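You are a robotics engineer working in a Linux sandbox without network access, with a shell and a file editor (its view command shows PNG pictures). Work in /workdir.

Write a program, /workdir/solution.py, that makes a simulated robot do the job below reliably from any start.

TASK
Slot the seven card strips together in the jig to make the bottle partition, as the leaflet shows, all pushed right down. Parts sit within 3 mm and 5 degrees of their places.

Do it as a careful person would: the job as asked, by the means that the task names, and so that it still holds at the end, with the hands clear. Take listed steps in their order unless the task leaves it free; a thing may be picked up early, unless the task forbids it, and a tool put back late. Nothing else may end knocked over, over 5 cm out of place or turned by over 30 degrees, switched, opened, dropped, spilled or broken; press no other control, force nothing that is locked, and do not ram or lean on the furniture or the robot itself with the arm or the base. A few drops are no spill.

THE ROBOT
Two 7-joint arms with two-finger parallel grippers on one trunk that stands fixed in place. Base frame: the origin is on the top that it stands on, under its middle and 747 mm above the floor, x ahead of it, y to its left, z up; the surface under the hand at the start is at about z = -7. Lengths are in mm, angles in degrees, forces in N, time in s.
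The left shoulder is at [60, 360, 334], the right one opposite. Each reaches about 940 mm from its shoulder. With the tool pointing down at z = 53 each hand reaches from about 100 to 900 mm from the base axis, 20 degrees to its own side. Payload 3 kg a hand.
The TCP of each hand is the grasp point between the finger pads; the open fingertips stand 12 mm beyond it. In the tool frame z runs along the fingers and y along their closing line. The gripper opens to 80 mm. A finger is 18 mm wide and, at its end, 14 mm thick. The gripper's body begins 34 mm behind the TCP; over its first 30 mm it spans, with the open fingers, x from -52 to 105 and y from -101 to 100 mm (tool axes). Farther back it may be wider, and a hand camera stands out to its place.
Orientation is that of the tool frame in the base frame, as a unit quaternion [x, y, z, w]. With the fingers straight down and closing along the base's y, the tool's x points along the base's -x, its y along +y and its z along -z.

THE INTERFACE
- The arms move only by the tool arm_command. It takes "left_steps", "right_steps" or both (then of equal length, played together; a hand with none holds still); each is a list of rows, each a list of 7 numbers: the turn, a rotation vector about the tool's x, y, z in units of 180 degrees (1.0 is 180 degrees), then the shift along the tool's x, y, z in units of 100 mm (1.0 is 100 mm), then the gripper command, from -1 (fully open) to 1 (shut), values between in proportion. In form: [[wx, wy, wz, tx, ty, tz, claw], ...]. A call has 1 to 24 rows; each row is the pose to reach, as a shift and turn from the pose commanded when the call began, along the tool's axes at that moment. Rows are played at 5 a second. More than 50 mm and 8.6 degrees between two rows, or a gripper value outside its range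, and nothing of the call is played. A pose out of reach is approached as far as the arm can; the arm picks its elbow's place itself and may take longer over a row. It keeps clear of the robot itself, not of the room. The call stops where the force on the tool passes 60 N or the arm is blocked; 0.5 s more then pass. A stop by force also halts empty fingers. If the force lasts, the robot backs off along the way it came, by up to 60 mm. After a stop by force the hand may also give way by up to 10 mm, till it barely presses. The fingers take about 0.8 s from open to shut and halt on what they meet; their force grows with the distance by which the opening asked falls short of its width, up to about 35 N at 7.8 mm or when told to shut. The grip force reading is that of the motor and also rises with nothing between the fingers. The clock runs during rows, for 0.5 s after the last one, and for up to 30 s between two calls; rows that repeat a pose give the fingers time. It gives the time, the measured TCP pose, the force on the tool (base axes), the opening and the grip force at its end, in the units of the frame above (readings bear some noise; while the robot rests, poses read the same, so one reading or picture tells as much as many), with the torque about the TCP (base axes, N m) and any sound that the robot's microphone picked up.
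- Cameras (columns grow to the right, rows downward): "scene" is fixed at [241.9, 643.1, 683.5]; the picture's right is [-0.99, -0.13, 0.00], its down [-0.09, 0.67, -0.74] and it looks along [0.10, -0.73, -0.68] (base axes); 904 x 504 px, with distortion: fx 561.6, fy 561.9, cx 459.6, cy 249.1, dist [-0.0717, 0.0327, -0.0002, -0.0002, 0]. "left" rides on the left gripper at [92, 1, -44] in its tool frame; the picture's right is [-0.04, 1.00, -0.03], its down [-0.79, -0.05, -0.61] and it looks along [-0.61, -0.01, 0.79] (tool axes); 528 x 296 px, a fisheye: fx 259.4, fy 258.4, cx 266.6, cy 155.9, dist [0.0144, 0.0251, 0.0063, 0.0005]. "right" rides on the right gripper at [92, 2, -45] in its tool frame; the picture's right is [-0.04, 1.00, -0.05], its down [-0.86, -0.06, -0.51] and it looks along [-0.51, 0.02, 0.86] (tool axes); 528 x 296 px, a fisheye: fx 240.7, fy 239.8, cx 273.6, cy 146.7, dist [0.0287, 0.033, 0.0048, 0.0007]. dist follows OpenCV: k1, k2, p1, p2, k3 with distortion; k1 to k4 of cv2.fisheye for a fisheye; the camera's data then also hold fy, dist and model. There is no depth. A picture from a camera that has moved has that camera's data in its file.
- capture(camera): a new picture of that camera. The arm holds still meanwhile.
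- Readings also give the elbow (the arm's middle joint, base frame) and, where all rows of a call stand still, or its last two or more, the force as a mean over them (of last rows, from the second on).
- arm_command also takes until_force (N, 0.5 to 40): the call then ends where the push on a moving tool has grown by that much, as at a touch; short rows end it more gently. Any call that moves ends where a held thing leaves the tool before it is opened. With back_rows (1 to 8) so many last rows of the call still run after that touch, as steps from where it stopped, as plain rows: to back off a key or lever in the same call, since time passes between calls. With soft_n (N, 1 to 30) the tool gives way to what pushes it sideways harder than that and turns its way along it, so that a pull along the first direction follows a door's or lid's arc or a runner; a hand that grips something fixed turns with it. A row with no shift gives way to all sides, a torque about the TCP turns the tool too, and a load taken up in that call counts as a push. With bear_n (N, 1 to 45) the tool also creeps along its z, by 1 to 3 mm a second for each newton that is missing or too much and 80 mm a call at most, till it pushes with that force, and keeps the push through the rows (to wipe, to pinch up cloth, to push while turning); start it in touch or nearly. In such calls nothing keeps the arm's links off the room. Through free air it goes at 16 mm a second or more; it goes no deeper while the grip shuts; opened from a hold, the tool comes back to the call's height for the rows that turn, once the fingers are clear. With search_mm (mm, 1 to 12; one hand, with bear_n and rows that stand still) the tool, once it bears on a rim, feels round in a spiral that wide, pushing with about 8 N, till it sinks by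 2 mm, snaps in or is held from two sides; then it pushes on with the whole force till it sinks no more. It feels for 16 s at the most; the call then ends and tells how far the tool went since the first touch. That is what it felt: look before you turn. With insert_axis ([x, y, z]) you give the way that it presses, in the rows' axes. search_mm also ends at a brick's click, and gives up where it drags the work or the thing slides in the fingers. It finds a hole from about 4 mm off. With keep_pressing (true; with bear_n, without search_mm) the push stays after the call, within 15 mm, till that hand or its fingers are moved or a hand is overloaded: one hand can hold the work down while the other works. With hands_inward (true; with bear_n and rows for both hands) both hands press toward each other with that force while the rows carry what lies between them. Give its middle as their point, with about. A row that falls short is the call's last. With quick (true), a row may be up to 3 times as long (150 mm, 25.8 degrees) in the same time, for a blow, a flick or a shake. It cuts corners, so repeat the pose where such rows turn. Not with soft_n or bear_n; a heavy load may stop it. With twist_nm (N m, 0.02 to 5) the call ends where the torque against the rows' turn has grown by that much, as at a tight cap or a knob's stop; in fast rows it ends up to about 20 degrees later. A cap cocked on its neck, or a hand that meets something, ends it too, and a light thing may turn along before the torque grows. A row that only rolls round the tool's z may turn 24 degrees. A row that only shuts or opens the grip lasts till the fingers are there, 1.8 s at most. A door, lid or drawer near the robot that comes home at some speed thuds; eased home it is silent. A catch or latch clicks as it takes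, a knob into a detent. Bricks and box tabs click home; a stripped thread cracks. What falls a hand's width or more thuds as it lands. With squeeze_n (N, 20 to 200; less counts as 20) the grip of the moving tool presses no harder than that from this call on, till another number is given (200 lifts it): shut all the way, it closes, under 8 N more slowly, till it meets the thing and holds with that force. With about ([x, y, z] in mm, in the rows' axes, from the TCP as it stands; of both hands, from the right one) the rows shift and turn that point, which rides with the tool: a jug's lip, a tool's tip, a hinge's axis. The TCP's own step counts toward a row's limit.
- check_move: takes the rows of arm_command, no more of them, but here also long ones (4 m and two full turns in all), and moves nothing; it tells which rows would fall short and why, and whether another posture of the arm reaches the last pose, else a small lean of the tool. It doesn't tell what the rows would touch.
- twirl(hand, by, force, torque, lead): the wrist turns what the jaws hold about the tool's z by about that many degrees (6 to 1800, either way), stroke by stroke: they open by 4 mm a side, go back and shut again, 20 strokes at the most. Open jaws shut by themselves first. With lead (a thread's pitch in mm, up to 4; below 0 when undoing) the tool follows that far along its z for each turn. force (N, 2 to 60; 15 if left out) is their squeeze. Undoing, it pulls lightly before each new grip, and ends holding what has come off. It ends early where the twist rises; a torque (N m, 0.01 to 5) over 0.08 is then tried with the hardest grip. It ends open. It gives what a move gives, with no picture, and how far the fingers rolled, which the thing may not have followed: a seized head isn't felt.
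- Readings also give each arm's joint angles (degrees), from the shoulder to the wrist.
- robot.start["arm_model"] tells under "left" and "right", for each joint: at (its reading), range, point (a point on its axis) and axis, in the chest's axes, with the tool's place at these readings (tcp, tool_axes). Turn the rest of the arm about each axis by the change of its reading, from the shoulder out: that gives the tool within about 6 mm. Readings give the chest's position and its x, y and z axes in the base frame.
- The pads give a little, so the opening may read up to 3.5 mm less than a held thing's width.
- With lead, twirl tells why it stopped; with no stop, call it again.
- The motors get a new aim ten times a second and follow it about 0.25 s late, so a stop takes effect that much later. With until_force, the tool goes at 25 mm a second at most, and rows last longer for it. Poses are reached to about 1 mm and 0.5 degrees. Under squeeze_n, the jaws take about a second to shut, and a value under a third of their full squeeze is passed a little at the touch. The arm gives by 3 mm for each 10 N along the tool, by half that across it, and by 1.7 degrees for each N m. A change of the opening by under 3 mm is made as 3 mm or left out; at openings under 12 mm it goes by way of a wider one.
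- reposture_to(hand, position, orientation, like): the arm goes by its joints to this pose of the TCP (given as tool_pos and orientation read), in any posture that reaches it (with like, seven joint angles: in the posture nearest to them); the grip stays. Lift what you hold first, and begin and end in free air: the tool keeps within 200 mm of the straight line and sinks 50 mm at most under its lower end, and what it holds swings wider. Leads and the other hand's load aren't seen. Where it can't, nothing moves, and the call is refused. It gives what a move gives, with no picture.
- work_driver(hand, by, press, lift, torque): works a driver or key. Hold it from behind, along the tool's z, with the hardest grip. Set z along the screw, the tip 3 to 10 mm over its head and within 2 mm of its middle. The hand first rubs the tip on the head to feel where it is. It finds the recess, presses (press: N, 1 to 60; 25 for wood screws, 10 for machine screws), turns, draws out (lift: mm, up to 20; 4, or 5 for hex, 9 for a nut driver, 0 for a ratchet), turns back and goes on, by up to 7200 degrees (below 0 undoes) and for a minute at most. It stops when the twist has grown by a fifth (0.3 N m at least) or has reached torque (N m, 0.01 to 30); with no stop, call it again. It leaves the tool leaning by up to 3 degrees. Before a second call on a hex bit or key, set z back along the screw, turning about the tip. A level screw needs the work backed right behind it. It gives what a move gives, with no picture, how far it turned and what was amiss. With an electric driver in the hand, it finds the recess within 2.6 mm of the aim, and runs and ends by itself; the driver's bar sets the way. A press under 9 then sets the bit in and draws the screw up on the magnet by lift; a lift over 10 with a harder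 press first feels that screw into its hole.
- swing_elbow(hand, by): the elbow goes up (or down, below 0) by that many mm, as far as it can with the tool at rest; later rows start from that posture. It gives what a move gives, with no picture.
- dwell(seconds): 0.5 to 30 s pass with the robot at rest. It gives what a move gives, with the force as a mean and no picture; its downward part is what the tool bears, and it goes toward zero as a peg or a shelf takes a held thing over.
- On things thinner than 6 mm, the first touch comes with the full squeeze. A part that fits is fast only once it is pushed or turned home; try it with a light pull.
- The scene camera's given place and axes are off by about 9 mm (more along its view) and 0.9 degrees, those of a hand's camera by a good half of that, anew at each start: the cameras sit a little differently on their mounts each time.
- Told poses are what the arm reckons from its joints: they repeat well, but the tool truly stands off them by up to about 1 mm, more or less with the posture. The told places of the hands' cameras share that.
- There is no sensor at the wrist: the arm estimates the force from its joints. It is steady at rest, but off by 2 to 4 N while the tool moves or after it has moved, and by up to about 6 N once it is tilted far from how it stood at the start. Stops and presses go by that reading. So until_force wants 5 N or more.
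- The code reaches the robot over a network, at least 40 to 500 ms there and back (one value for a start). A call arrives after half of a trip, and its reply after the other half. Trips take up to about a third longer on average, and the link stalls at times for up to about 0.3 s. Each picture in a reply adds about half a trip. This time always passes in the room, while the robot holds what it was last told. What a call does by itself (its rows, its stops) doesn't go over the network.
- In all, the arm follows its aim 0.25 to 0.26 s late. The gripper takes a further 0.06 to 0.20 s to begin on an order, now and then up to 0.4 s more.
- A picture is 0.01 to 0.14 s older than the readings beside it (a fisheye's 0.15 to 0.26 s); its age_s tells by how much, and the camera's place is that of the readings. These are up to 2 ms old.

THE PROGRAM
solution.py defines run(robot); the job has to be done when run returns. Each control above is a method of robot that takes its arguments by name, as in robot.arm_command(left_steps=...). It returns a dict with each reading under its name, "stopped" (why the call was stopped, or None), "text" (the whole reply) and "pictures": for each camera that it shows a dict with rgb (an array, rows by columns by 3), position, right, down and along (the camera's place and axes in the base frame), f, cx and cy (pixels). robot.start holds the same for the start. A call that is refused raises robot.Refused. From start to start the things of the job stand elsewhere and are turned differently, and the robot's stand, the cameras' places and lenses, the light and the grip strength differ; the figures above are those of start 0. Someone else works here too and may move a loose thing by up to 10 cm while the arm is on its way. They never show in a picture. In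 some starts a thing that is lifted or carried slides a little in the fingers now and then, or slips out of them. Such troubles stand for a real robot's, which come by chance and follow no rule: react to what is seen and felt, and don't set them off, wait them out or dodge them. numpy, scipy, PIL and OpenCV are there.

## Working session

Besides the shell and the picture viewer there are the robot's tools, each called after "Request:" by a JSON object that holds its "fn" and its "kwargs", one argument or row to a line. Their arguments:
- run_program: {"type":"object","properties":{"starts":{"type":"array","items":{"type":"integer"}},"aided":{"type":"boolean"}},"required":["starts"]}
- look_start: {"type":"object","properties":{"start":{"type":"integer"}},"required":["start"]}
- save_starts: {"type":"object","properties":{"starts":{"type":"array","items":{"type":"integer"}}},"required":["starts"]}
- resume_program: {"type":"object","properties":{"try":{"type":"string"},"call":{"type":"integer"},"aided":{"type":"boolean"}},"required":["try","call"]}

Start 0 reads:
time: 0.0
left_tool_pos: [521.1, 228.1, 350.0]
left_orientation: [0.0, 1.0, 0.0, 0.0]
left_wrist_force: [0.0, 0.0, 0.0]
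left_torque: [0.0, 0.0, 0.0]
left_finger_gap: 80.0
left_grip_force: 0.0
left_joint angles: [9.5, -12.4, 6.2, 129.8, 1.5, 62.6, 14.8]
left_elbow: [70.0, 349.1, 660.0]
right_tool_pos: [465.7, -133.1, 269.1]
right_orientation: [-0.001, 1.0, 0.0, -0.001]
right_wrist_force: [0.0, 0.0, 0.0]
right_torque: [0.0, 0.0, 0.0]
right_finger_gap: 80.0
right_grip_force: 0.0
right_joint angles: [23.9, -9.5, 5.2, 139.3, 1.1, 50.2, 28.3]
right_elbow: [84.0, -341.0, 659.1]
chest position: [-0.1, 0.1, 334.1]
chest axes: [[1.0, 0.0002, 0.0], [-0.0002, 1.0, 0.0], [0.0, 0.0, 1.0]]
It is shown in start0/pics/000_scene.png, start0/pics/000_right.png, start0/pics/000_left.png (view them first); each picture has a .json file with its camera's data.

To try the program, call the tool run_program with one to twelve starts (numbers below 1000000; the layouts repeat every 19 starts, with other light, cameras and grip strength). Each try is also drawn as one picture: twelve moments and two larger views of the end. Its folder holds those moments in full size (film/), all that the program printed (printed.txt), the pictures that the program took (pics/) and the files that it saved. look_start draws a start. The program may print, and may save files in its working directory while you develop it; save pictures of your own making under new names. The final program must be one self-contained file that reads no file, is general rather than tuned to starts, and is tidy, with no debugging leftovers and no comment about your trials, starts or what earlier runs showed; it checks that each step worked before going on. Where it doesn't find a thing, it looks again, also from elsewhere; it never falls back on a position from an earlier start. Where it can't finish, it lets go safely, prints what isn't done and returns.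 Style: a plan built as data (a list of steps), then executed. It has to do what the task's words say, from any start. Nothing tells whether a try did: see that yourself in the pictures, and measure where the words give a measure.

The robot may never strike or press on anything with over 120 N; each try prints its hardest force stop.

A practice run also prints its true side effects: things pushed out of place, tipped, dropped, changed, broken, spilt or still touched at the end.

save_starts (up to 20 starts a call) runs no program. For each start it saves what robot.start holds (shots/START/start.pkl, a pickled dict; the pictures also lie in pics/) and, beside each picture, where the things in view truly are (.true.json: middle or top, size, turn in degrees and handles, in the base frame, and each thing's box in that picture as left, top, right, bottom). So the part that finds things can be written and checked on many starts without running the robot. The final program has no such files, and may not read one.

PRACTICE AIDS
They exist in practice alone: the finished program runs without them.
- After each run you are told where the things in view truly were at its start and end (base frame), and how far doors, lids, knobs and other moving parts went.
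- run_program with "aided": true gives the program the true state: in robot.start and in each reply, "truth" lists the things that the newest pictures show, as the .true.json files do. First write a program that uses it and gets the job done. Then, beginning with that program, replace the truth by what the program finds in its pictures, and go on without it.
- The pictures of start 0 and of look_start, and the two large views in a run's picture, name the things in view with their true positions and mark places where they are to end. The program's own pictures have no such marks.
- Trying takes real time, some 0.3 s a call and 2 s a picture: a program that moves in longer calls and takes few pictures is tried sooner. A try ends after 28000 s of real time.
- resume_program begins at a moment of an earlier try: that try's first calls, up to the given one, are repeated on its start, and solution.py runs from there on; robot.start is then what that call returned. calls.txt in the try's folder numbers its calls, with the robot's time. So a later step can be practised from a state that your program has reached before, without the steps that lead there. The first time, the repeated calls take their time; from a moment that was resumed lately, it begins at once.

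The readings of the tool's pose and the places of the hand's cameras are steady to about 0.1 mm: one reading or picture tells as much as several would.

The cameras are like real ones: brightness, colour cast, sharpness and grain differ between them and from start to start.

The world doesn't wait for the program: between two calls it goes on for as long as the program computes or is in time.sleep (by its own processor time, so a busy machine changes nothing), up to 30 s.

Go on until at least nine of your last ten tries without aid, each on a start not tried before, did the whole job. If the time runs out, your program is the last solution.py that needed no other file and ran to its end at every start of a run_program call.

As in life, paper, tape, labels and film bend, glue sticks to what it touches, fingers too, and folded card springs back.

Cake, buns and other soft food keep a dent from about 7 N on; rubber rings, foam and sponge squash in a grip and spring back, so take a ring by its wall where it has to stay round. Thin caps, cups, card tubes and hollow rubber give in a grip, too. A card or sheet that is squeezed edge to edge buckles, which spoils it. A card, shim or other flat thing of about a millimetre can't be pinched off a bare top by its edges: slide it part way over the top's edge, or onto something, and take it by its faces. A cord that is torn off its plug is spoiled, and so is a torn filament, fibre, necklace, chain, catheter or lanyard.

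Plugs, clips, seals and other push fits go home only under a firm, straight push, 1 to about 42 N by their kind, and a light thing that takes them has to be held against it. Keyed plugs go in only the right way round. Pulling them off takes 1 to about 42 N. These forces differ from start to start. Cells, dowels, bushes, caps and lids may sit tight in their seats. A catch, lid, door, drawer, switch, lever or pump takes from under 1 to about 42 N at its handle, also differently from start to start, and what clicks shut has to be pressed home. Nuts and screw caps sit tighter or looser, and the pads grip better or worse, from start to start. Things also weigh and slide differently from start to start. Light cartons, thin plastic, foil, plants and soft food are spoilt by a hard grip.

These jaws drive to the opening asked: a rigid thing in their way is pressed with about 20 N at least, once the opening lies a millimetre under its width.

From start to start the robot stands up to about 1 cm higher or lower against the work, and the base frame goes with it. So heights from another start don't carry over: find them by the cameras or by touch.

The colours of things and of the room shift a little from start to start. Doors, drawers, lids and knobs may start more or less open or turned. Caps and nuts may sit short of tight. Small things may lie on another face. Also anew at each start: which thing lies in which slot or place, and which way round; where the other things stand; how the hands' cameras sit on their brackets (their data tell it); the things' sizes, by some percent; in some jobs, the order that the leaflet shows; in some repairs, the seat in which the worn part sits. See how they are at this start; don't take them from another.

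```bash
cd /workdir; ls -laR . | head -50; cat start0/pics/*.json; nproc; free -g; python3 -c "import cv2, numpy, scipy; print(cv2.__version__, numpy.__version__, scipy.__version__)"
```

```text
.:
total 16
drwxr-xr-x  4 agent agent 4096 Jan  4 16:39 .
drwxr-xr-x 22 root  root  4096 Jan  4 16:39 ..
drwxr-xr-x  2 agent agent 4096 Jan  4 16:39 pics
drwxr-xr-x  3 agent agent 4096 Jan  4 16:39 start0

./pics:
total 8
drwxr-xr-x 2 agent agent 4096 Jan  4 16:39 .
drwxr-xr-x 4 agent agent 4096 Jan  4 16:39 ..

./start0:
total 12
drwxr-xr-x 3 agent agent 4096 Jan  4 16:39 .
drwxr-xr-x 4 agent agent 4096 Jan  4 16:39 ..
drwxr-xr-x 2 agent agent 4096 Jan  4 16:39 pics

./start0/pics:
total 1088
drwxr-xr-x 2 agent agent   4096 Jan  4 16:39 .
drwxr-xr-x 3 agent agent   4096 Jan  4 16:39 ..
-rw-r--r-- 1 agent agent    271 Jan  1  1970 000_left.json
-rw-r--r-- 1 agent agent 262172 Jan  1  1970 000_left.png
-rw-r--r-- 1 agent agent    268 Jan  1  1970 000_right.json
-rw-r--r-- 1 agent agent 230529 Jan  1  1970 000_right.png
-rw-r--r-- 1 agent agent    276 Jan  1  1970 000_scene.json
-rw-r--r-- 1 agent agent 593676 Jan  1  1970 000_scene.png
{"position": [429.8, 227.6, 393.8], "right": [0.0422, 0.9988, 0.0259], "down": [0.7923, -0.0492, 0.6081], "along": [0.6086, -0.0052, -0.7934], "f": 259.4, "cx": 266.6, "cy": 155.9, "fy": 258.4, "dist": [0.0144, 0.0251, 0.0063, 0.0005], "model": "fisheye", "age_s": 0.234}{"position": [373.3, -132.2, 314.2], "right": [0.0337, 0.9982, 0.0493], "down": [0.862, -0.054, 0.5041], "along": [0.5058, 0.0255, -0.8623], "f": 240.7, "cx": 273.6, "cy": 146.7, "fy": 239.8, "dist": [0.0287, 0.033, 0.0048, 0.0007], "model": "fisheye", "age_s": 0.217}{"position": [241.9, 643.1, 683.5], "right": [-0.9911, -0.1333, 0.0], "down": [-0.0902, 0.6707, -0.7362], "along": [0.0982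, -0.7296, -0.6768], "f": 561.6, "cx": 459.6, "cy": 249.1, "fy": 561.9, "dist": [-0.0717, 0.0327, -0.0002, -0.0002, 0], "model": "radial", "age_s": 0.083}2
               total        used        free      shared  buff/cache   available
Mem:               3           0           3           0           0           3
Swap:              0           0           0
4.12.0 2.3.5 1.16.1
```

View /workdir/start0/pics/000_scene.png

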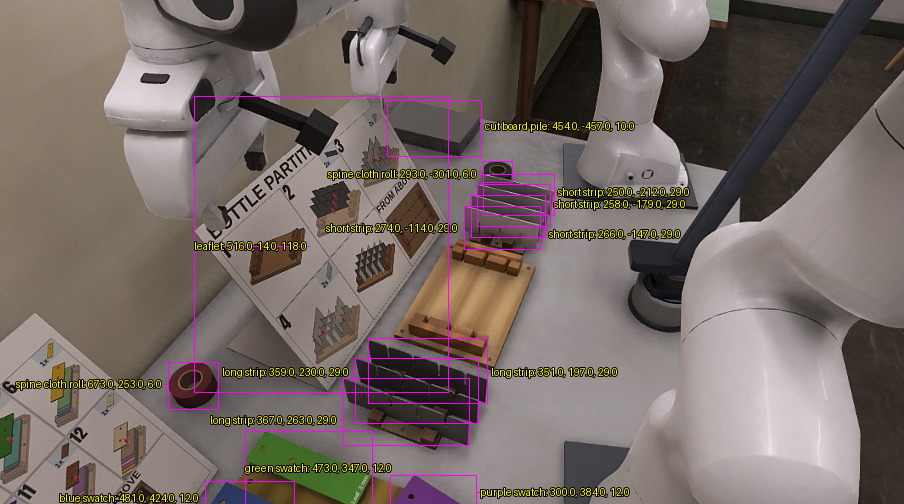

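View /workdir/start0/pics/000_right.png

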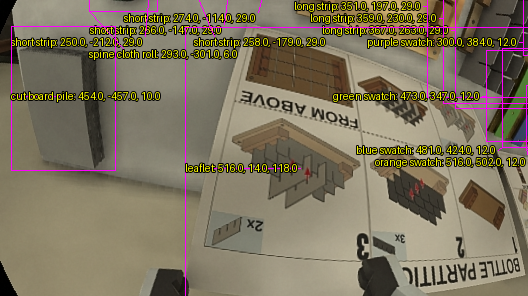

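View /workdir/start0/pics/000_left.png

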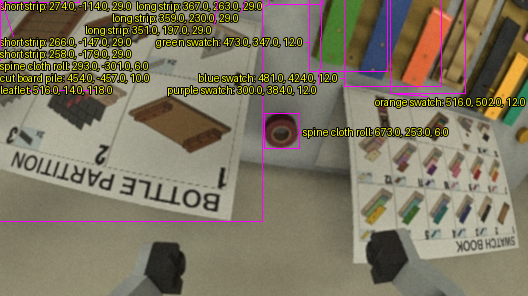

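Request:
{"fn": "save_starts", "kwargs": {
  "starts": [0,1,2,3,4,5,6,7,8,9,10,11,12,13,14,15,16,17,18,19]
}}

```text
shots/0: start.pkl, pics/000_scene.true.json, pics/000_right.true.json, pics/000_left.true.json
shots/1: start.pkl, pics/000_scene.true.json, pics/000_right.true.json, pics/000_left.true.json
shots/2: start.pkl, 
shots/3: start.pkl, pics/000_scene.true.json, pics/000_right.true.json, pics/000_left.true.json
shots/4: start.pkl, pics/000_scene.true.json, pics/000_right.true.json, pics/000_left.true.json
shots/5: start.pkl, pics/000_scene.true.json, pics/000_right.true.json, pics/000_left.true.json
shots/6: start.pkl, 
shots/7: start.pkl, pics/000_scene.true.json, pics/000_right.true.json, pics/000_left.true.json
shots/8: start.pkl, pics/000_scene.true.json, pics/000_right.true.json, pics/000_left.true.json
shots/9: start.pkl, pics/000_scene.true.json, pics/000_right.true.json, pics/000_left.true.json
shots/10: start.pkl, pics/000_scene.true.json, pics/000_right.true.json, pics/000_left.true.json
shots/11: start.pkl, 
shots/12: start.pkl, pics/000_scene.true.json, pics/000_right.true.json, pics/000_left.true.json
shots/13: start.pkl, pics/000_scene.true.json, pics/000_right.true.json, pics/000_left.true.json
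shots/14: start.pkl, 
shots/15: start.pkl, pics/000_scene.true.json, pics/000_right.true.json, pics/000_left.true.json
shots/16: start.pkl, pics/000_scene.true.json, pics/000_right.true.json, pics/000_left.true.json
shots/17: start.pkl, 
shots/18: start.pkl, pics/000_scene.true.json, pics/000_right.true.json, pics/000_left.true.json
shots/19: start.pkl, pics/000_scene.true.json, pics/000_right.true.json, pics/000_left.true.json
```

```bash
cd /workdir; ls; ls shots shots/0 shots/0/* pics | head -80
```

```text
pics
shots
start0
shots/0/start.pkl

pics:

shots:
0
1
10
11
12
13
14
15
16
17
18
19
2
3
4
5
6
7
8
9

shots/0:
pics
start.pkl

shots/0/pics:
000_left.json
000_left.png
000_left.true.json
000_right.json
000_right.png
000_right.true.json
000_scene.json
000_scene.png
000_scene.true.json
```

```bash
cd /workdir; cat shots/0/pics/000_scene.true.json; echo; ls shots/2 shots/2/*; python3 -c "
import pickle
d=pickle.load(open('shots/0/start.pkl','rb'))
for k,v in d.items():
    if k=='pictures':
        for c,p in v.items(): print(c,{a:(b if a!='rgb' else b.shape) for a,b in p.items()})
    else: print(k,v)
"
```

```text
{"time_s": 0.0, "things": [{"name": "long strip", "centre": [367.0, 263.0, 29.0], "size": [174.0, 2.0, 56.0], "yaw": -14.0, "tilt": 0, "foot_top_z": [1.0, 57.0], "box": [343, 378, 469, 445]}, {"name": "long strip", "centre": [359.0, 230.0, 29.0], "size": [174.0, 2.0, 56.0], "yaw": -14.0, "tilt": 0, "foot_top_z": [1.0, 57.0], "box": [355, 358, 478, 423]}, {"name": "long strip", "centre": [351.0, 197.0, 29.0], "size": [174.0, 2.0, 56.0], "yaw": -14.0, "tilt": 0, "foot_top_z": [1.0, 57.0], "box": [368, 338, 487, 403]}, {"name": "short strip", "centre": [274.0, -114.0, 29.0], "size": [136.0, 2.0, 56.0], "yaw": -14.0, "tilt": 0, "foot_top_z": [1.0, 57.0], "box":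 [464, 206, 540, 249]}, {"name": "short strip", "centre": [266.0, -147.0, 29.0], "size": [136.0, 2.0, 56.0], "yaw": -14.0, "tilt": 0, "foot_top_z": [1.0, 57.0], "box": [471, 195, 545, 237]}, {"name": "short strip", "centre": [258.0, -179.0, 29.0], "size": [136.0, 2.0, 56.0], "yaw": -14.0, "tilt": 0, "foot_top_z": [1.0, 57.0], "box": [477, 184, 550, 226]}, {"name": "short strip", "centre": [250.0, -212.0, 29.0], "size": [136.0, 2.0, 56.0], "yaw": -14.0, "tilt": 0, "foot_top_z": [1.0, 57.0], "box": [483, 174, 554, 215]}, {"name": "leaflet", "centre": [516.0, 14.0, 118.0], "size": [395.0, 181.0, 250.0], "yaw": -107.0, "tilt": 0, "foot_top_z": [-7.0, 243.0], "box": [194, 96, 448, 392]}, {"name": "spine cloth roll", "centre": [293.0, -301.0, 6.0], "size": [58.0, 58.0, 26.0], "yaw": -115.0, "tilt": 180, "foot_top_z": [-7.0, 19.0], "box": [483, 161, 512, 182]}, {"name": "green swatch", "centre": [473.0, 347.0, 12.0], "size": [43.0, 155.0, 2.0], "yaw": -104.0, "tilt": 0, "foot_top_z": [11.0, 13.0], "box": [245, 431, 372, 508]}, {"name": "spine cloth roll", "centre": [673.0, 253.0, 6.0], "size": [58.0, 58.0, 26.0], "yaw": -106.0, "tilt": 0, "foot_top_z": [-7.0, 19.0], "box": [168, 362, 218, 409]}, {"name": "blue swatch", "centre": [481.0, 424.0, 12.0], "size": [45.0, 185.0, 2.0], "yaw": -104.0, "tilt": 0, "foot_top_z": [11.0, 13.0], "box": [205, 481, 294, 513]}, {"name": "cut board pile", "centre": [454.0, -457.0, 10.0], "size": [185.0, 121.0, 35.0], "yaw": -16.0, "tilt": 0, "foot_top_z": [-7.0, 28.0], "box": [387, 100, 481, 156]}, {"name": "purple swatch", "centre": [300.0, 384.0, 12.0], "size": [49.0, 115.0, 2.0], "yaw": -115.0, "tilt": 0, "foot_top_z": [11.0, 13.0], "box": [390, 475, 476, 514]}, {"name": "orange swatch", "centre": [516.0, 502.0, 12.0], "size": [44.0, 137.0, 2.0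], "yaw": -106.0, "tilt": 0, "foot_top_z": [11.0, 13.0]}]}
shots/2/start.pkl

shots/2:
pics
start.pkl

shots/2/pics:
000_left.json
000_left.png
000_right.json
000_right.png
000_scene.json
000_scene.png
stopped None
text time: 0.0
left_tool_pos: [521.1, 228.1, 350.0]
left_orientation: [0.0, 1.0, 0.0, 0.0]
left_wrist_force: [0.0, 0.0, 0.0]
left_torque: [0.0, 0.0, 0.0]
left_finger_gap: 80.0
left_grip_force: 0.0
left_joint angles: [9.5, -12.4, 6.2, 129.8, 1.5, 62.6, 14.8]
left_elbow: [70.0, 349.1, 660.0]
right_tool_pos: [465.7, -133.1, 269.1]
right_orientation: [-0.001, 1.0, 0.0, -0.001]
right_wrist_force: [0.0, 0.0, 0.0]
right_torque: [0.0, 0.0, 0.0]
right_finger_gap: 80.0
right_grip_force: 0.0
right_joint angles: [23.9, -9.5, 5.2, 139.3, 1.1, 50.2, 28.3]
right_elbow: [84.0, -341.0, 659.1]
chest position: [-0.1, 0.1, 334.1]
chest axes: [[1.0, 0.0002, 0.0], [-0.0002, 1.0, 0.0], [0.0, 0.0, 1.0]]
time 0.0
left_tool_pos [521.1, 228.1, 350.0]
left_orientation [0.0, 1.0, 0.0, 0.0]
left_wrist_force [0.0, 0.0, 0.0]
left_torque [0.0, 0.0, 0.0]
left_finger_gap 80.0
left_grip_force 0.0
left_joint angles [9.5, -12.4, 6.2, 129.8, 1.5, 62.6, 14.8]
left_elbow [70.0, 349.1, 660.0]
right_tool_pos [465.7, -133.1, 269.1]
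right_orientation [-0.001, 1.0, 0.0, -0.001]
right_wrist_force [0.0, 0.0, 0.0]
right_torque [0.0, 0.0, 0.0]
right_finger_gap 80.0
right_grip_force 0.0
right_joint angles [23.9, -9.5, 5.2, 139.3, 1.1, 50.2, 28.3]
right_elbow [84.0, -341.0, 659.1]
chest position [-0.1, 0.1, 334.1]
chest axes [[1.0, 0.0002, 0.0], [-0.0002, 1.0, 0.0], [0.0, 0.0, 1.0]]
scene {'position': array([241.9, 643.1, 683.5]), 'right': array([-0.9911, -0.1333,  0.    ]), 'down': array([-0.0902,  0.6707, -0.7362]), 'along': array([ 0.0982, -0.7296, -0.6768]), 'f': 561.6, 'cx': 459.6, 'cy': 249.1, 'fy': 561.9, 'dist': array([-0.0717,  0.0327, -0.0002, -0.0002,  0.    ]), 'model': 'radial', 'age_s': 0.083, 'rgb': (504, 904, 3)}
right {'position': array([ 373.3, -132.2,  314.2]), 'right': array([0.0337, 0.9982, 0.0493]), 'down': array([ 0.862 , -0.054 ,  0.5041]), 'along': array([ 0.5058,  0.0255, -0.8623]), 'f': 240.7, 'cx': 273.6, 'cy': 146.7, 'fy': 239.8, 'dist': array([0.0287, 0.033 , 0.0048, 0.0007]), 'model': 'fisheye', 'age_s': 0.217, 'rgb': (296, 528, 3)}
left {'position': array([429.8, 227.6, 393.8]), 'right': array([0.0422, 0.9988, 0.0259]), 'down': array([ 0.7923, -0.0492,  0.6081]), 'along': array([ 0.6086, -0.0052, -0.7934]), 'f': 259.4, 'cx': 266.6, 'cy': 155.9, 'fy': 258.4, 'dist': array([0.0144, 0.0251, 0.0063, 0.0005]), 'model': 'fisheye', 'age_s': 0.234, 'rgb': (296, 528, 3)}
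arm_model {'left': {'at': [9.47, -12.45, 6.15, 129.75, 1.48, 62.64, 14.82], 'range': [[-164.0, 164.0], [-99.0, 99.0], [-164.0, 164.0], [6.0, 174.0], [-164.0, 164.0], [-33.0, 179.0], [-209.0, 119.0]], 'point': [[60.0, 360.0, 0.0], [60.0, 360.0, 0.0], [-7.2, 371.2, 308.6], [70.4, 349.3, 326.3], [436.2, 250.5, 223.0], [436.2, 250.5, 223.0], [521.3, 228.0, 116.0]], 'axis': [[0.0, 0.0, -1.0], [0.1645, 0.9864, 0.0], [0.2126, -0.0355, -0.9765], [0.2669, 0.9635, 0.0231], [-0.8586, 0.2268, 0.4598], [0.2555, 0.9668, 0.0002], [0.0001, -0.0002, 1.0]], 'slides': [False, False, False, False, False, False, False], 'tcp': [521.2, 228.0, 16.0], 'tool_axes': [[-1.0, -0.0004, 0.0001], [-0.0004, 1.0, 0.0002], [-0.0001, 0.0002, -1.0]]}, 'right': {'at': [23.93, -9.48, 5.21, 139.33, 1.14, 50.19, 28.29], 'range': [[-164.0, 164.0], [-99.0, 99.0], [-164.0, 164.0], [6.0, 174.0], [-164.0, 164.0], [-33.0, 179.0], [-209.0, 119.0]], 'point': [[60.0, -360.0, 0.0], [60.0, -360.0, 0.0], [12.4, -381.1, 311.7], [83.5, -341.4, 325.2], [388.6, -174.9, 142.3], [388.6, -174.9, 142.3], [465.9, -133.2, 35.2]], 'axis': [[0.0, 0.0, 1.0], [-0.4056, 0.9141, 0.0], [-0.1505, -0.0668, 0.9864], [-0.4858, 0.874, -0.0149], [0.6752, 0.3644, -0.6413], [-0.4746, 0.8802, 0.0004], [-0.0014, -0.0003, -1.0]], 'slides': [False, False, False, False, False, False, False], 'tcp': [465.7, -133.2, -64.8], 'tool_axes': [[-1.0, -0.0008, 0.0014], [-0.0008, 1.0, -0.0003], [-0.0014, -0.0003, -1.0]]}}
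```

```bash
cd /workdir; mkdir -p v; python3 -c "
import pickle,json,os,numpy as np,cv2
ims=[]
for s in range(20):
    d=pickle.load(open(f'shots/{s}/start.pkl','rb'))
    p=d['pictures']['scene']
    print(s,d['left_tool_pos'],d['right_tool_pos'],d['left_orientation'],d['right_orientation'],p['position'],p['along'],p['f'],p['rgb'].shape, [ (d['pictures'][c]['f'],d['pictures'][c]['rgb'].shape) for c in ('left','right')])
    f=f'shots/{s}/pics/000_scene.true.json'
    if os.path.exists(f):
        for t in json.load(open(f))['things']:
            if 'strip' in t['name'] or 'leaf' in t['name']: print('    ',t['name'],t['centre'],t['size'],t['yaw'],t['tilt'],t['foot_top_z'])
    im=p['rgb'].copy(); cv2.putText(im,str(s),(10,40),0,1.3,(255,255,0),3); ims.append(im)
for k in range(5):
    a=ims[4*k:4*k+4]
    cv2.imwrite(f'v/sc{k}.png',np.vstack([np.hstack(a[:2]),np.hstack(a[2:])])[:,:,::-1])
"
```

```text
0 [521.1, 228.1, 350.0] [465.7, -133.1, 269.1] [0.0, 1.0, 0.0, 0.0] [-0.001, 1.0, 0.0, -0.001] [241.9 643.1 683.5] [ 0.0982 -0.7296 -0.6768] 561.6 (504, 904, 3) [(259.4, (296, 528, 3)), (240.7, (296, 528, 3))]
     long strip [367.0, 263.0, 29.0] [174.0, 2.0, 56.0] -14.0 0 [1.0, 57.0]
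     long strip [359.0, 230.0, 29.0] [174.0, 2.0, 56.0] -14.0 0 [1.0, 57.0]
     long strip [351.0, 197.0, 29.0] [174.0, 2.0, 56.0] -14.0 0 [1.0, 57.0]
     short strip [274.0, -114.0, 29.0] [136.0, 2.0, 56.0] -14.0 0 [1.0, 57.0]
     short strip [266.0, -147.0, 29.0] [136.0, 2.0, 56.0] -14.0 0 [1.0, 57.0]
     short strip [258.0, -179.0, 29.0] [136.0, 2.0, 56.0] -14.0 0 [1.0, 57.0]
     short strip [250.0, -212.0, 29.0] [136.0, 2.0, 56.0] -14.0 0 [1.0, 57.0]
     leaflet [516.0, 14.0, 118.0] [395.0, 181.0, 250.0] -107.0 0 [-7.0, 243.0]
1 [512.7, 225.1, 249.5] [530.1, -194.4, 272.5] [0.0, 1.0, 0.0, 0.0] [0.0, 1.0, 0.0, 0.0] [-125.3  -16.2 1244.4] [ 0.355   0.0308 -0.9344] 636.1 (504, 904, 3) [(246.2, (296, 528, 3)), (247.2, (296, 528, 3))]
     long strip [299.0, 264.0, 27.0] [162.0, 2.0, 52.0] 3.0 0 [1.0, 53.0]
     long strip [305.0, 233.0, 27.0] [162.0, 2.0, 52.0] 4.0 0 [1.0, 53.0]
     long strip [303.0, 201.0, 27.0] [162.0, 2.0, 52.0] 3.0 0 [1.0, 53.0]
     short strip [321.0, -125.0, 27.0] [126.0, 2.0, 52.0] 3.0 0 [1.0, 53.0]
     short strip [323.0, -156.0, 27.0] [126.0, 2.0, 52.0] 3.0 0 [1.0, 53.0]
     short strip [324.0, -188.0, 27.0] [126.0, 2.0, 52.0] 3.0 0 [1.0, 53.0]
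     short strip [326.0, -219.0, 27.0] [126.0, 2.0, 52.0] 3.0 0 [1.0, 53.0]
     leaflet [577.0, 38.0, 128.0] [425.0, 195.0, 269.0] -80.0 0 [-6.0, 263.0]
     leaflet [558.0, 627.0, 128.0] [425.0, 195.0, 269.0] -87.0 0 [-6.0, 263.0]
2 [486.4, 477.6, 274.8] [528.8, -28.0, 307.4] [0.0, 1.0, 0.0, -0.001] [0.0, 1.0, 0.0, 0.0] [ 48.7 821.5 587.9] [ 0.4641 -0.7108 -0.5286] 629.8 (504, 904, 3) [(252.7, (296, 528, 3)), (249.4, (296, 528, 3))]
3 [433.8, 316.8, 325.3] [647.5, -115.9, 340.9] [-0.001, 1.0, 0.0, 0.0] [0.0, 1.0, 0.002, -0.001] [5.000e-01 5.870e+02 6.864e+02] [ 0.4    -0.6266 -0.6688] 601.4 (504, 904, 3) [(253.0, (296, 528, 3)), (232.4, (296, 528, 3))]
     long strip [375.0, 314.0, 34.0] [173.0, 2.0, 56.0] -3.0 0 [6.0, 62.0]
     long strip [373.0, 280.0, 34.0] [173.0, 2.0, 56.0] -3.0 0 [6.0, 62.0]
     long strip [371.0, 246.0, 34.0] [173.0, 2.0, 56.0] -3.0 0 [6.0, 62.0]
     short strip [355.0, -74.0, 34.0] [135.0, 2.0, 56.0] -3.0 0 [6.0, 62.0]
     short strip [354.0, -108.0, 34.0] [135.0, 2.0, 56.0] -3.0 0 [6.0, 62.0]
     short strip [352.0, -141.0, 34.0] [135.0, 2.0, 56.0] -3.0 0 [6.0, 62.0]
     short strip [350.0, -175.0, 34.0] [135.0, 2.0, 56.0] -3.0 0 [6.0, 62.0]
     leaflet [645.0, 66.0, 134.0] [432.0, 198.0, 273.0] -93.0 0 [-2.0, 271.0]
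4 [484.8, 15.8, 250.0] [461.9, -435.2, 332.4] [0.0, 1.0, 0.0, 0.0] [0.0, 1.0, 0.0, 0.0] [  76.  -221.5  962.1] [ 0.2934  0.1944 -0.936 ] 675.3 (504, 904, 3) [(241.7, (296, 528, 3)), (251.7, (296, 528, 3))]
     long strip [339.0, 132.0, 31.0] [165.0, 2.0, 53.0] 5.0 0 [4.0, 58.0]
     long strip [342.0, 100.0, 31.0] [165.0, 2.0, 53.0] 5.0 0 [4.0, 58.0]
     long strip [345.0, 68.0, 31.0] [165.0, 2.0, 53.0] 5.0 0 [4.0, 58.0]
     short strip [373.0, -255.0, 31.0] [129.0, 2.0, 53.0] 5.0 0 [4.0, 58.0]
     short strip [376.0, -287.0, 31.0] [129.0, 2.0, 53.0] 5.0 0 [4.0, 58.0]
     short strip [359.0, -321.0, 31.0] [129.0, 2.0, 53.0] 5.0 0 [4.0, 58.0]
     short strip [382.0, -351.0, 31.0] [129.0, 2.0, 53.0] 5.0 0 [4.0, 58.0]
     leaflet [617.0, -85.0, 131.0] [425.0, 195.0, 268.0] -94.0 0 [-3.0, 265.0]
5 [576.1, -73.2, 299.4] [415.3, -528.3, 261.8] [0.0, 1.0, 0.0, 0.0] [0.0, 1.0, 0.0, 0.0] [ 19.  -13.5 832.9] [ 0.435  -0.2775 -0.8566] 625.9 (504, 904, 3) [(265.3, (296, 528, 3)), (264.2, (296, 528, 3))]
     long strip [303.0, -166.0, 28.0] [173.0, 2.0, 56.0] 13.0 0 [0.0, 56.0]
     long strip [305.0, -201.0, 28.0] [173.0, 2.0, 56.0] 13.0 0 [0.0, 56.0]
     long strip [318.0, -232.0, 28.0] [173.0, 2.0, 56.0] 13.0 0 [0.0, 56.0]
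     short strip [392.0, -544.0, 28.0] [135.0, 2.0, 56.0] 13.0 0 [0.0, 56.0]
     short strip [399.0, -577.0, 28.0] [135.0, 2.0, 56.0] 13.0 0 [0.0, 56.0]
     short strip [407.0, -610.0, 28.0] [135.0, 2.0, 56.0] 13.0 0 [0.0, 56.0]
     short strip [415.0, -642.0, 28.0] [135.0, 2.0, 56.0] 13.0 0 [0.0, 56.0]
     leaflet [595.0, -411.0, 131.0] [440.0, 202.0, 278.0] -79.0 0 [-8.0, 270.0]
     leaflet [494.0, 235.0, 131.0] [440.0, 202.0, 278.0] -77.0 0 [-8.0, 270.0]
6 [567.9, -113.7, 349.5] [573.5, -360.0, 241.2] [0.001, 1.0, 0.0, 0.001] [0.0, 1.0, 0.0, 0.001] [  43.  -153.   963.6] [ 0.2107  0.0709 -0.975 ] 634.7 (504, 904, 3) [(236.1, (296, 528, 3)), (258.1, (296, 528, 3))]
7 [489.8, 205.7, 347.1] [473.1, -201.0, 252.3] [0.001, 1.0, 0.0, 0.0] [0.001, 1.0, 0.0, 0.0] [178.  576.  691.4] [ 0.168  -0.7172 -0.6763] 578.5 (504, 904, 3) [(254.1, (296, 528, 3)), (228.6, (296, 528, 3))]
     long strip [350.0, 207.0, 32.0] [167.0, 2.0, 54.0] -8.0 0 [5.0, 59.0]
     long strip [335.0, 175.0, 32.0] [167.0, 2.0, 54.0] -8.0 0 [5.0, 59.0]
     long strip [330.0, 143.0, 32.0] [167.0, 2.0, 54.0] -8.0 0 [5.0, 59.0]
     short strip [283.0, -177.0, 32.0] [131.0, 2.0, 54.0] -8.0 0 [5.0, 59.0]
     short strip [278.0, -209.0, 32.0] [131.0, 2.0, 54.0] -8.0 0 [5.0, 59.0]
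     short strip [274.0, -242.0, 32.0] [131.0, 2.0, 54.0] -8.0 0 [5.0, 59.0]
     short strip [269.0, -274.0, 32.0] [131.0, 2.0, 54.0] -8.0 0 [5.0, 59.0]
     leaflet [565.0, -30.0, 127.0] [411.0, 189.0, 260.0] -100.0 0 [-3.0, 257.0]
     leaflet [666.0, 511.0, 127.0] [411.0, 189.0, 260.0] -98.0 0 [-3.0, 257.0]
8 [563.6, 238.4, 328.4] [448.4, -184.8, 310.9] [0.0, 1.0, 0.0, 0.0] [0.0, 1.0, 0.0, 0.0] [ 59.1 114.6 974. ] [ 0.2432 -0.1758 -0.9539] 589.5 (504, 904, 3) [(262.7, (296, 528, 3)), (240.6, (296, 528, 3))]
     long strip [337.0, 198.0, 34.0] [166.0, 2.0, 53.0] -8.0 0 [7.0, 61.0]
     long strip [333.0, 166.0, 34.0] [166.0, 2.0, 53.0] -8.0 0 [7.0, 61.0]
     long strip [281.0, -219.0, 34.0] [166.0, 2.0, 53.0] 172.0 0 [7.0, 61.0]
     short strip [272.0, -283.0, 34.0] [130.0, 2.0, 53.0] 172.0 0 [7.0, 61.0]
     short strip [285.0, -187.0, 34.0] [130.0, 2.0, 53.0] -8.0 0 [7.0, 61.0]
     short strip [277.0, -251.0, 34.0] [130.0, 2.0, 53.0] -8.0 0 [7.0, 61.0]
     short strip [329.0, 134.0, 34.0] [130.0, 2.0, 53.0] -8.0 0 [7.0, 61.0]
     leaflet [529.0, -55.0, 138.0] [438.0, 201.0, 277.0] -101.0 0 [0.0, 276.0]
     leaflet [660.0, 505.0, 138.0] [438.0, 201.0, 277.0] -98.0 0 [0.0, 276.0]
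9 [462.9, 487.1, 325.8] [593.8, -56.2, 297.6] [0.0, 1.0, 0.0, 0.0] [0.0, 1.0, 0.0, 0.0] [ 91.2  13.3 983.4] [ 0.1972  0.0685 -0.978 ] 642.5 (504, 904, 3) [(232.0, (296, 528, 3)), (261.0, (296, 528, 3))]
     long strip [270.0, 343.0, 33.0] [170.0, 2.0, 55.0] 12.0 0 [5.0, 60.0]
     long strip [276.0, 311.0, 33.0] [170.0, 2.0, 55.0] 12.0 0 [5.0, 60.0]
     long strip [355.0, -69.0, 33.0] [170.0, 2.0, 55.0] -168.0 0 [5.0, 60.0]
     short strip [348.0, -37.0, 33.0] [133.0, 2.0, 55.0] 12.0 0 [5.0, 60.0]
     short strip [283.0, 279.0, 33.0] [133.0, 2.0, 55.0] -168.0 0 [5.0, 60.0]
     short strip [362.0, -102.0, 33.0] [133.0, 2.0, 55.0] 12.0 0 [5.0, 60.0]
     short strip [369.0, -134.0, 33.0] [133.0, 2.0, 55.0] 12.0 0 [5.0, 60.0]
     leaflet [566.0, 95.0, 130.0] [418.0, 192.0, 264.0] -79.0 0 [-2.0, 262.0]
     leaflet [472.0, 740.0, 130.0] [418.0, 192.0, 264.0] -78.0 0 [-2.0, 262.0]
10 [492.1, 450.7, 315.3] [484.2, -26.3, 314.5] [0.001, 1.0, 0.0, 0.001] [0.0, 1.0, 0.0, 0.0] [-63.8 204.1 994.8] [ 0.318  -0.2537 -0.9135] 655.4 (504, 904, 3) [(240.3, (296, 528, 3)), (232.8, (296, 528, 3))]
     long strip [321.0, 255.0, 29.0] [174.0, 2.0, 56.0] -10.0 0 [1.0, 57.0]
     long strip [248.0, -161.0, 29.0] [174.0, 2.0, 56.0] -10.0 0 [1.0, 57.0]
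     long strip [236.0, -228.0, 29.0] [174.0, 2.0, 56.0] -10.0 0 [1.0, 57.0]
     short strip [254.0, -128.0, 29.0] [136.0, 2.0, 56.0] -10.0 0 [1.0, 57.0]
     short strip [315.0, 221.0, 29.0] [136.0, 2.0, 56.0] -10.0 0 [1.0, 57.0]
     short strip [242.0, -194.0, 29.0] [136.0, 2.0, 56.0] -10.0 0 [1.0, 57.0]
     short strip [309.0, 188.0, 29.0] [136.0, 2.0, 56.0] -10.0 0 [1.0, 57.0]
     leaflet [506.0, -34.0, 119.0] [400.0, 183.0, 253.0] -91.0 0 [-7.0, 246.0]
     leaflet [655.0, 547.0, 119.0] [400.0, 183.0, 253.0] -100.0 0 [-7.0, 246.0]
11 [493.6, 290.9, 331.5] [576.8, -142.5, 255.0] [0.0, 1.0, 0.0, 0.0] [0.0, 1.0, 0.0, 0.0] [ 98.7  -3.9 953.5] [ 0.1993  0.0445 -0.9789] 620.2 (504, 904, 3) [(241.4, (296, 528, 3)), (250.8, (296, 528, 3))]
12 [490.7, 176.4, 309.6] [552.2, -194.5, 292.3] [-0.001, 1.0, 0.0, 0.0] [0.0, 1.0, 0.0, -0.001] [ 72.6 101.9 948.5] [ 0.2086 -0.1416 -0.9677] 558.8 (504, 904, 3) [(247.6, (296, 528, 3)), (249.8, (296, 528, 3))]
     long strip [306.0, 235.0, 36.0] [174.0, 2.0, 56.0] 0.0 0 [8.0, 64.0]
     long strip [306.0, 201.0, 36.0] [174.0, 2.0, 56.0] 0.0 0 [8.0, 64.0]
     long strip [306.0, 168.0, 36.0] [174.0, 2.0, 56.0] 0.0 0 [8.0, 64.0]
     short strip [308.0, -153.0, 36.0] [136.0, 2.0, 56.0] 0.0 0 [8.0, 64.0]
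     short strip [308.0, -187.0, 36.0] [136.0, 2.0, 56.0] 0.0 0 [8.0, 64.0]
     short strip [309.0, -221.0, 36.0] [136.0, 2.0, 56.0] 0.0 0 [8.0, 64.0]
     short strip [309.0, -254.0, 36.0] [136.0, 2.0, 56.0] 0.0 0 [8.0, 64.0]
     leaflet [563.0, -58.0, 138.0] [437.0, 201.0, 276.0] -85.0 0 [0.0, 276.0]
13 [566.1, 362.3, 266.4] [587.8, -136.7, 306.7] [0.0, 1.0, 0.0, 0.0] [0.0, 1.0, 0.0, 0.0] [ 48.2 781.6 612.2] [ 0.427  -0.7333 -0.5291] 636.1 (504, 904, 3) [(233.1, (296, 528, 3)), (267.1, (296, 528, 3))]
     long strip [310.0, 269.0, 29.0] [162.0, 2.0, 52.0] -7.0 0 [3.0, 55.0]
     long strip [315.0, 236.0, 29.0] [162.0, 2.0, 52.0] -7.0 0 [3.0, 55.0]
     long strip [302.0, 205.0, 29.0] [162.0, 2.0, 52.0] -7.0 0 [3.0, 55.0]
     short strip [263.0, -118.0, 29.0] [127.0, 2.0, 52.0] -7.0 0 [3.0, 55.0]
     short strip [259.0, -149.0, 29.0] [127.0, 2.0, 52.0] -7.0 0 [3.0, 55.0]
     short strip [255.0, -181.0, 29.0] [127.0, 2.0, 52.0] -7.0 0 [3.0, 55.0]
     short strip [251.0, -212.0, 29.0] [127.0, 2.0, 52.0] -7.0 0 [3.0, 55.0]
     leaflet [563.0, 13.0, 136.0] [446.0, 204.0, 281.0] -95.0 0 [-5.0, 277.0]
     leaflet [629.0, 580.0, 136.0] [446.0, 204.0, 281.0] -97.0 0 [-5.0, 277.0]
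14 [609.4, 158.6, 301.8] [496.5, -257.1, 292.7] [0.0, 1.0, 0.0, 0.0] [0.0, 1.0, 0.0, 0.0] [   1.1 -182.5  971.3] [ 0.3992  0.1754 -0.8999] 558.3 (504, 904, 3) [(266.8, (296, 528, 3)), (264.8, (296, 528, 3))]
15 [540.1, 294.9, 276.3] [625.0, -242.1, 251.3] [-0.001, 1.0, 0.0, 0.0] [-0.001, 1.0, 0.0, 0.0] [ 32.1   7.1 935.6] [ 0.3684  0.0211 -0.9294] 612.6 (504, 904, 3) [(263.4, (296, 528, 3)), (253.0, (296, 528, 3))]
     long strip [329.0, -195.0, 27.0] [170.0, 2.0, 55.0] 179.0 0 [0.0, 54.0]
     long strip [329.0, -262.0, 27.0] [170.0, 2.0, 55.0] -1.0 0 [0.0, 54.0]
     long strip [330.0, -162.0, 27.0] [170.0, 2.0, 55.0] -1.0 0 [0.0, 54.0]
     short strip [333.0, 160.0, 27.0] [133.0, 2.0, 55.0] -1.0 0 [0.0, 54.0]
     short strip [334.0, 227.0, 27.0] [133.0, 2.0, 55.0] 179.0 0 [0.0, 54.0]
     short strip [329.0, -228.0, 27.0] [133.0, 2.0, 55.0] -1.0 0 [0.0, 54.0]
     short strip [334.0, 193.0, 27.0] [133.0, 2.0, 55.0] -1.0 0 [0.0, 54.0]
     leaflet [538.0, -56.0, 124.0] [419.0, 192.0, 265.0] -91.0 0 [-8.0, 256.0]
     leaflet [617.0, 570.0, 124.0] [419.0, 192.0, 265.0] -91.0 0 [-8.0, 256.0]
16 [556.6, -58.4, 326.9] [384.0, -445.4, 338.9] [0.0, 1.0, 0.0, 0.0] [0.0, 1.0, 0.0, 0.0] [   8.4 -142.8  929.7] [ 0.3603  0.0746 -0.9298] 519.9 (504, 904, 3) [(236.8, (296, 528, 3)), (264.1, (296, 528, 3))]
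     long strip [272.0, -282.0, 32.0] [162.0, 2.0, 52.0] -8.0 0 [6.0, 58.0]
     long strip [328.0, 103.0, 32.0] [162.0, 2.0, 52.0] -8.0 0 [6.0, 58.0]
     long strip [323.0, 72.0, 32.0] [162.0, 2.0, 52.0] -8.0 0 [6.0, 58.0]
     short strip [333.0, 134.0, 32.0] [126.0, 2.0, 52.0] -8.0 0 [6.0, 58.0]
     short strip [277.0, -251.0, 32.0] [126.0, 2.0, 52.0] -8.0 0 [6.0, 58.0]
     short strip [268.0, -313.0, 32.0] [126.0, 2.0, 52.0] -8.0 0 [6.0, 58.0]
     short strip [263.0, -345.0, 32.0] [126.0, 2.0, 52.0] -8.0 0 [6.0, 58.0]
     leaflet [556.0, -147.0, 136.0] [437.0, 201.0, 276.0] -104.0 0 [-2.0, 275.0]
17 [546.9, 120.2, 307.1] [510.0, -255.7, 313.6] [-0.001, 1.0, 0.0, 0.0] [0.0, 1.0, 0.0, 0.0] [-113.9  259.8  750.4] [ 0.5185 -0.4269 -0.7409] 537.0 (504, 904, 3) [(249.1, (296, 528, 3)), (265.2, (296, 528, 3))]
18 [559.5, 311.9, 242.4] [456.4, -164.0, 311.3] [0.0, 1.0, 0.0, 0.0] [-0.001, 1.0, 0.0, -0.001] [-53.2  89.8 958.1] [ 0.3636 -0.083  -0.9279] 668.6 (504, 904, 3) [(238.6, (296, 528, 3)), (251.6, (296, 528, 3))]
     long strip [210.0, -219.0, 24.0] [163.0, 2.0, 52.0] -13.0 5 [-2.0, 50.0]
     long strip [237.0, -129.0, 24.0] [163.0, 2.0, 52.0] 167.0 0 [-2.0, 50.0]
     long strip [230.0, -160.0, 24.0] [163.0, 2.0, 52.0] -13.0 0 [-2.0, 50.0]
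     short strip [317.0, 220.0, 24.0] [127.0, 2.0, 52.0] 167.0 0 [-2.0, 50.0]
     short strip [310.0, 189.0, 24.0] [127.0, 2.0, 52.0] -13.0 0 [-2.0, 50.0]
     short strip [223.0, -191.0, 24.0] [127.0, 2.0, 52.0] -13.0 0 [-2.0, 50.0]
     short strip [324.0, 251.0, 24.0] [127.0, 2.0, 52.0] -13.0 0 [-2.0, 50.0]
     leaflet [502.0, -9.0, 118.0] [405.0, 186.0, 256.0] -95.0 0 [-10.0, 246.0]
     leaflet [673.0, 528.0, 118.0] [405.0, 186.0, 256.0] -103.0 0 [-10.0, 246.0]
19 [495.5, 260.8, 248.6] [468.9, -124.3, 240.7] [0.0, 1.0, 0.0, -0.001] [0.0, 1.0, 0.0, 0.0] [-262.  -329.8 1096.4] [ 0.4623  0.3425 -0.8179] 636.1 (504, 904, 3) [(257.5, (296, 528, 3)), (261.6, (296, 528, 3))]
     long strip [367.0, 263.0, 29.0] [174.0, 2.0, 56.0] -14.0 0 [1.0, 57.0]
     long strip [359.0, 230.0, 29.0] [174.0, 2.0, 56.0] -14.0 0 [1.0, 57.0]
     long strip [351.0, 197.0, 29.0] [174.0, 2.0, 56.0] -14.0 0 [1.0, 57.0]
     short strip [274.0, -114.0, 29.0] [136.0, 2.0, 56.0] -14.0 0 [1.0, 57.0]
     short strip [266.0, -147.0, 29.0] [136.0, 2.0, 56.0] -14.0 0 [1.0, 57.0]
     short strip [258.0, -179.0, 29.0] [136.0, 2.0, 56.0] -14.0 0 [1.0, 57.0]
     short strip [250.0, -212.0, 29.0] [136.0, 2.0, 56.0] -14.0 0 [1.0, 57.0]
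     leaflet [516.0, 14.0, 118.0] [395.0, 181.0, 250.0] -107.0 0 [-7.0, 243.0]
```

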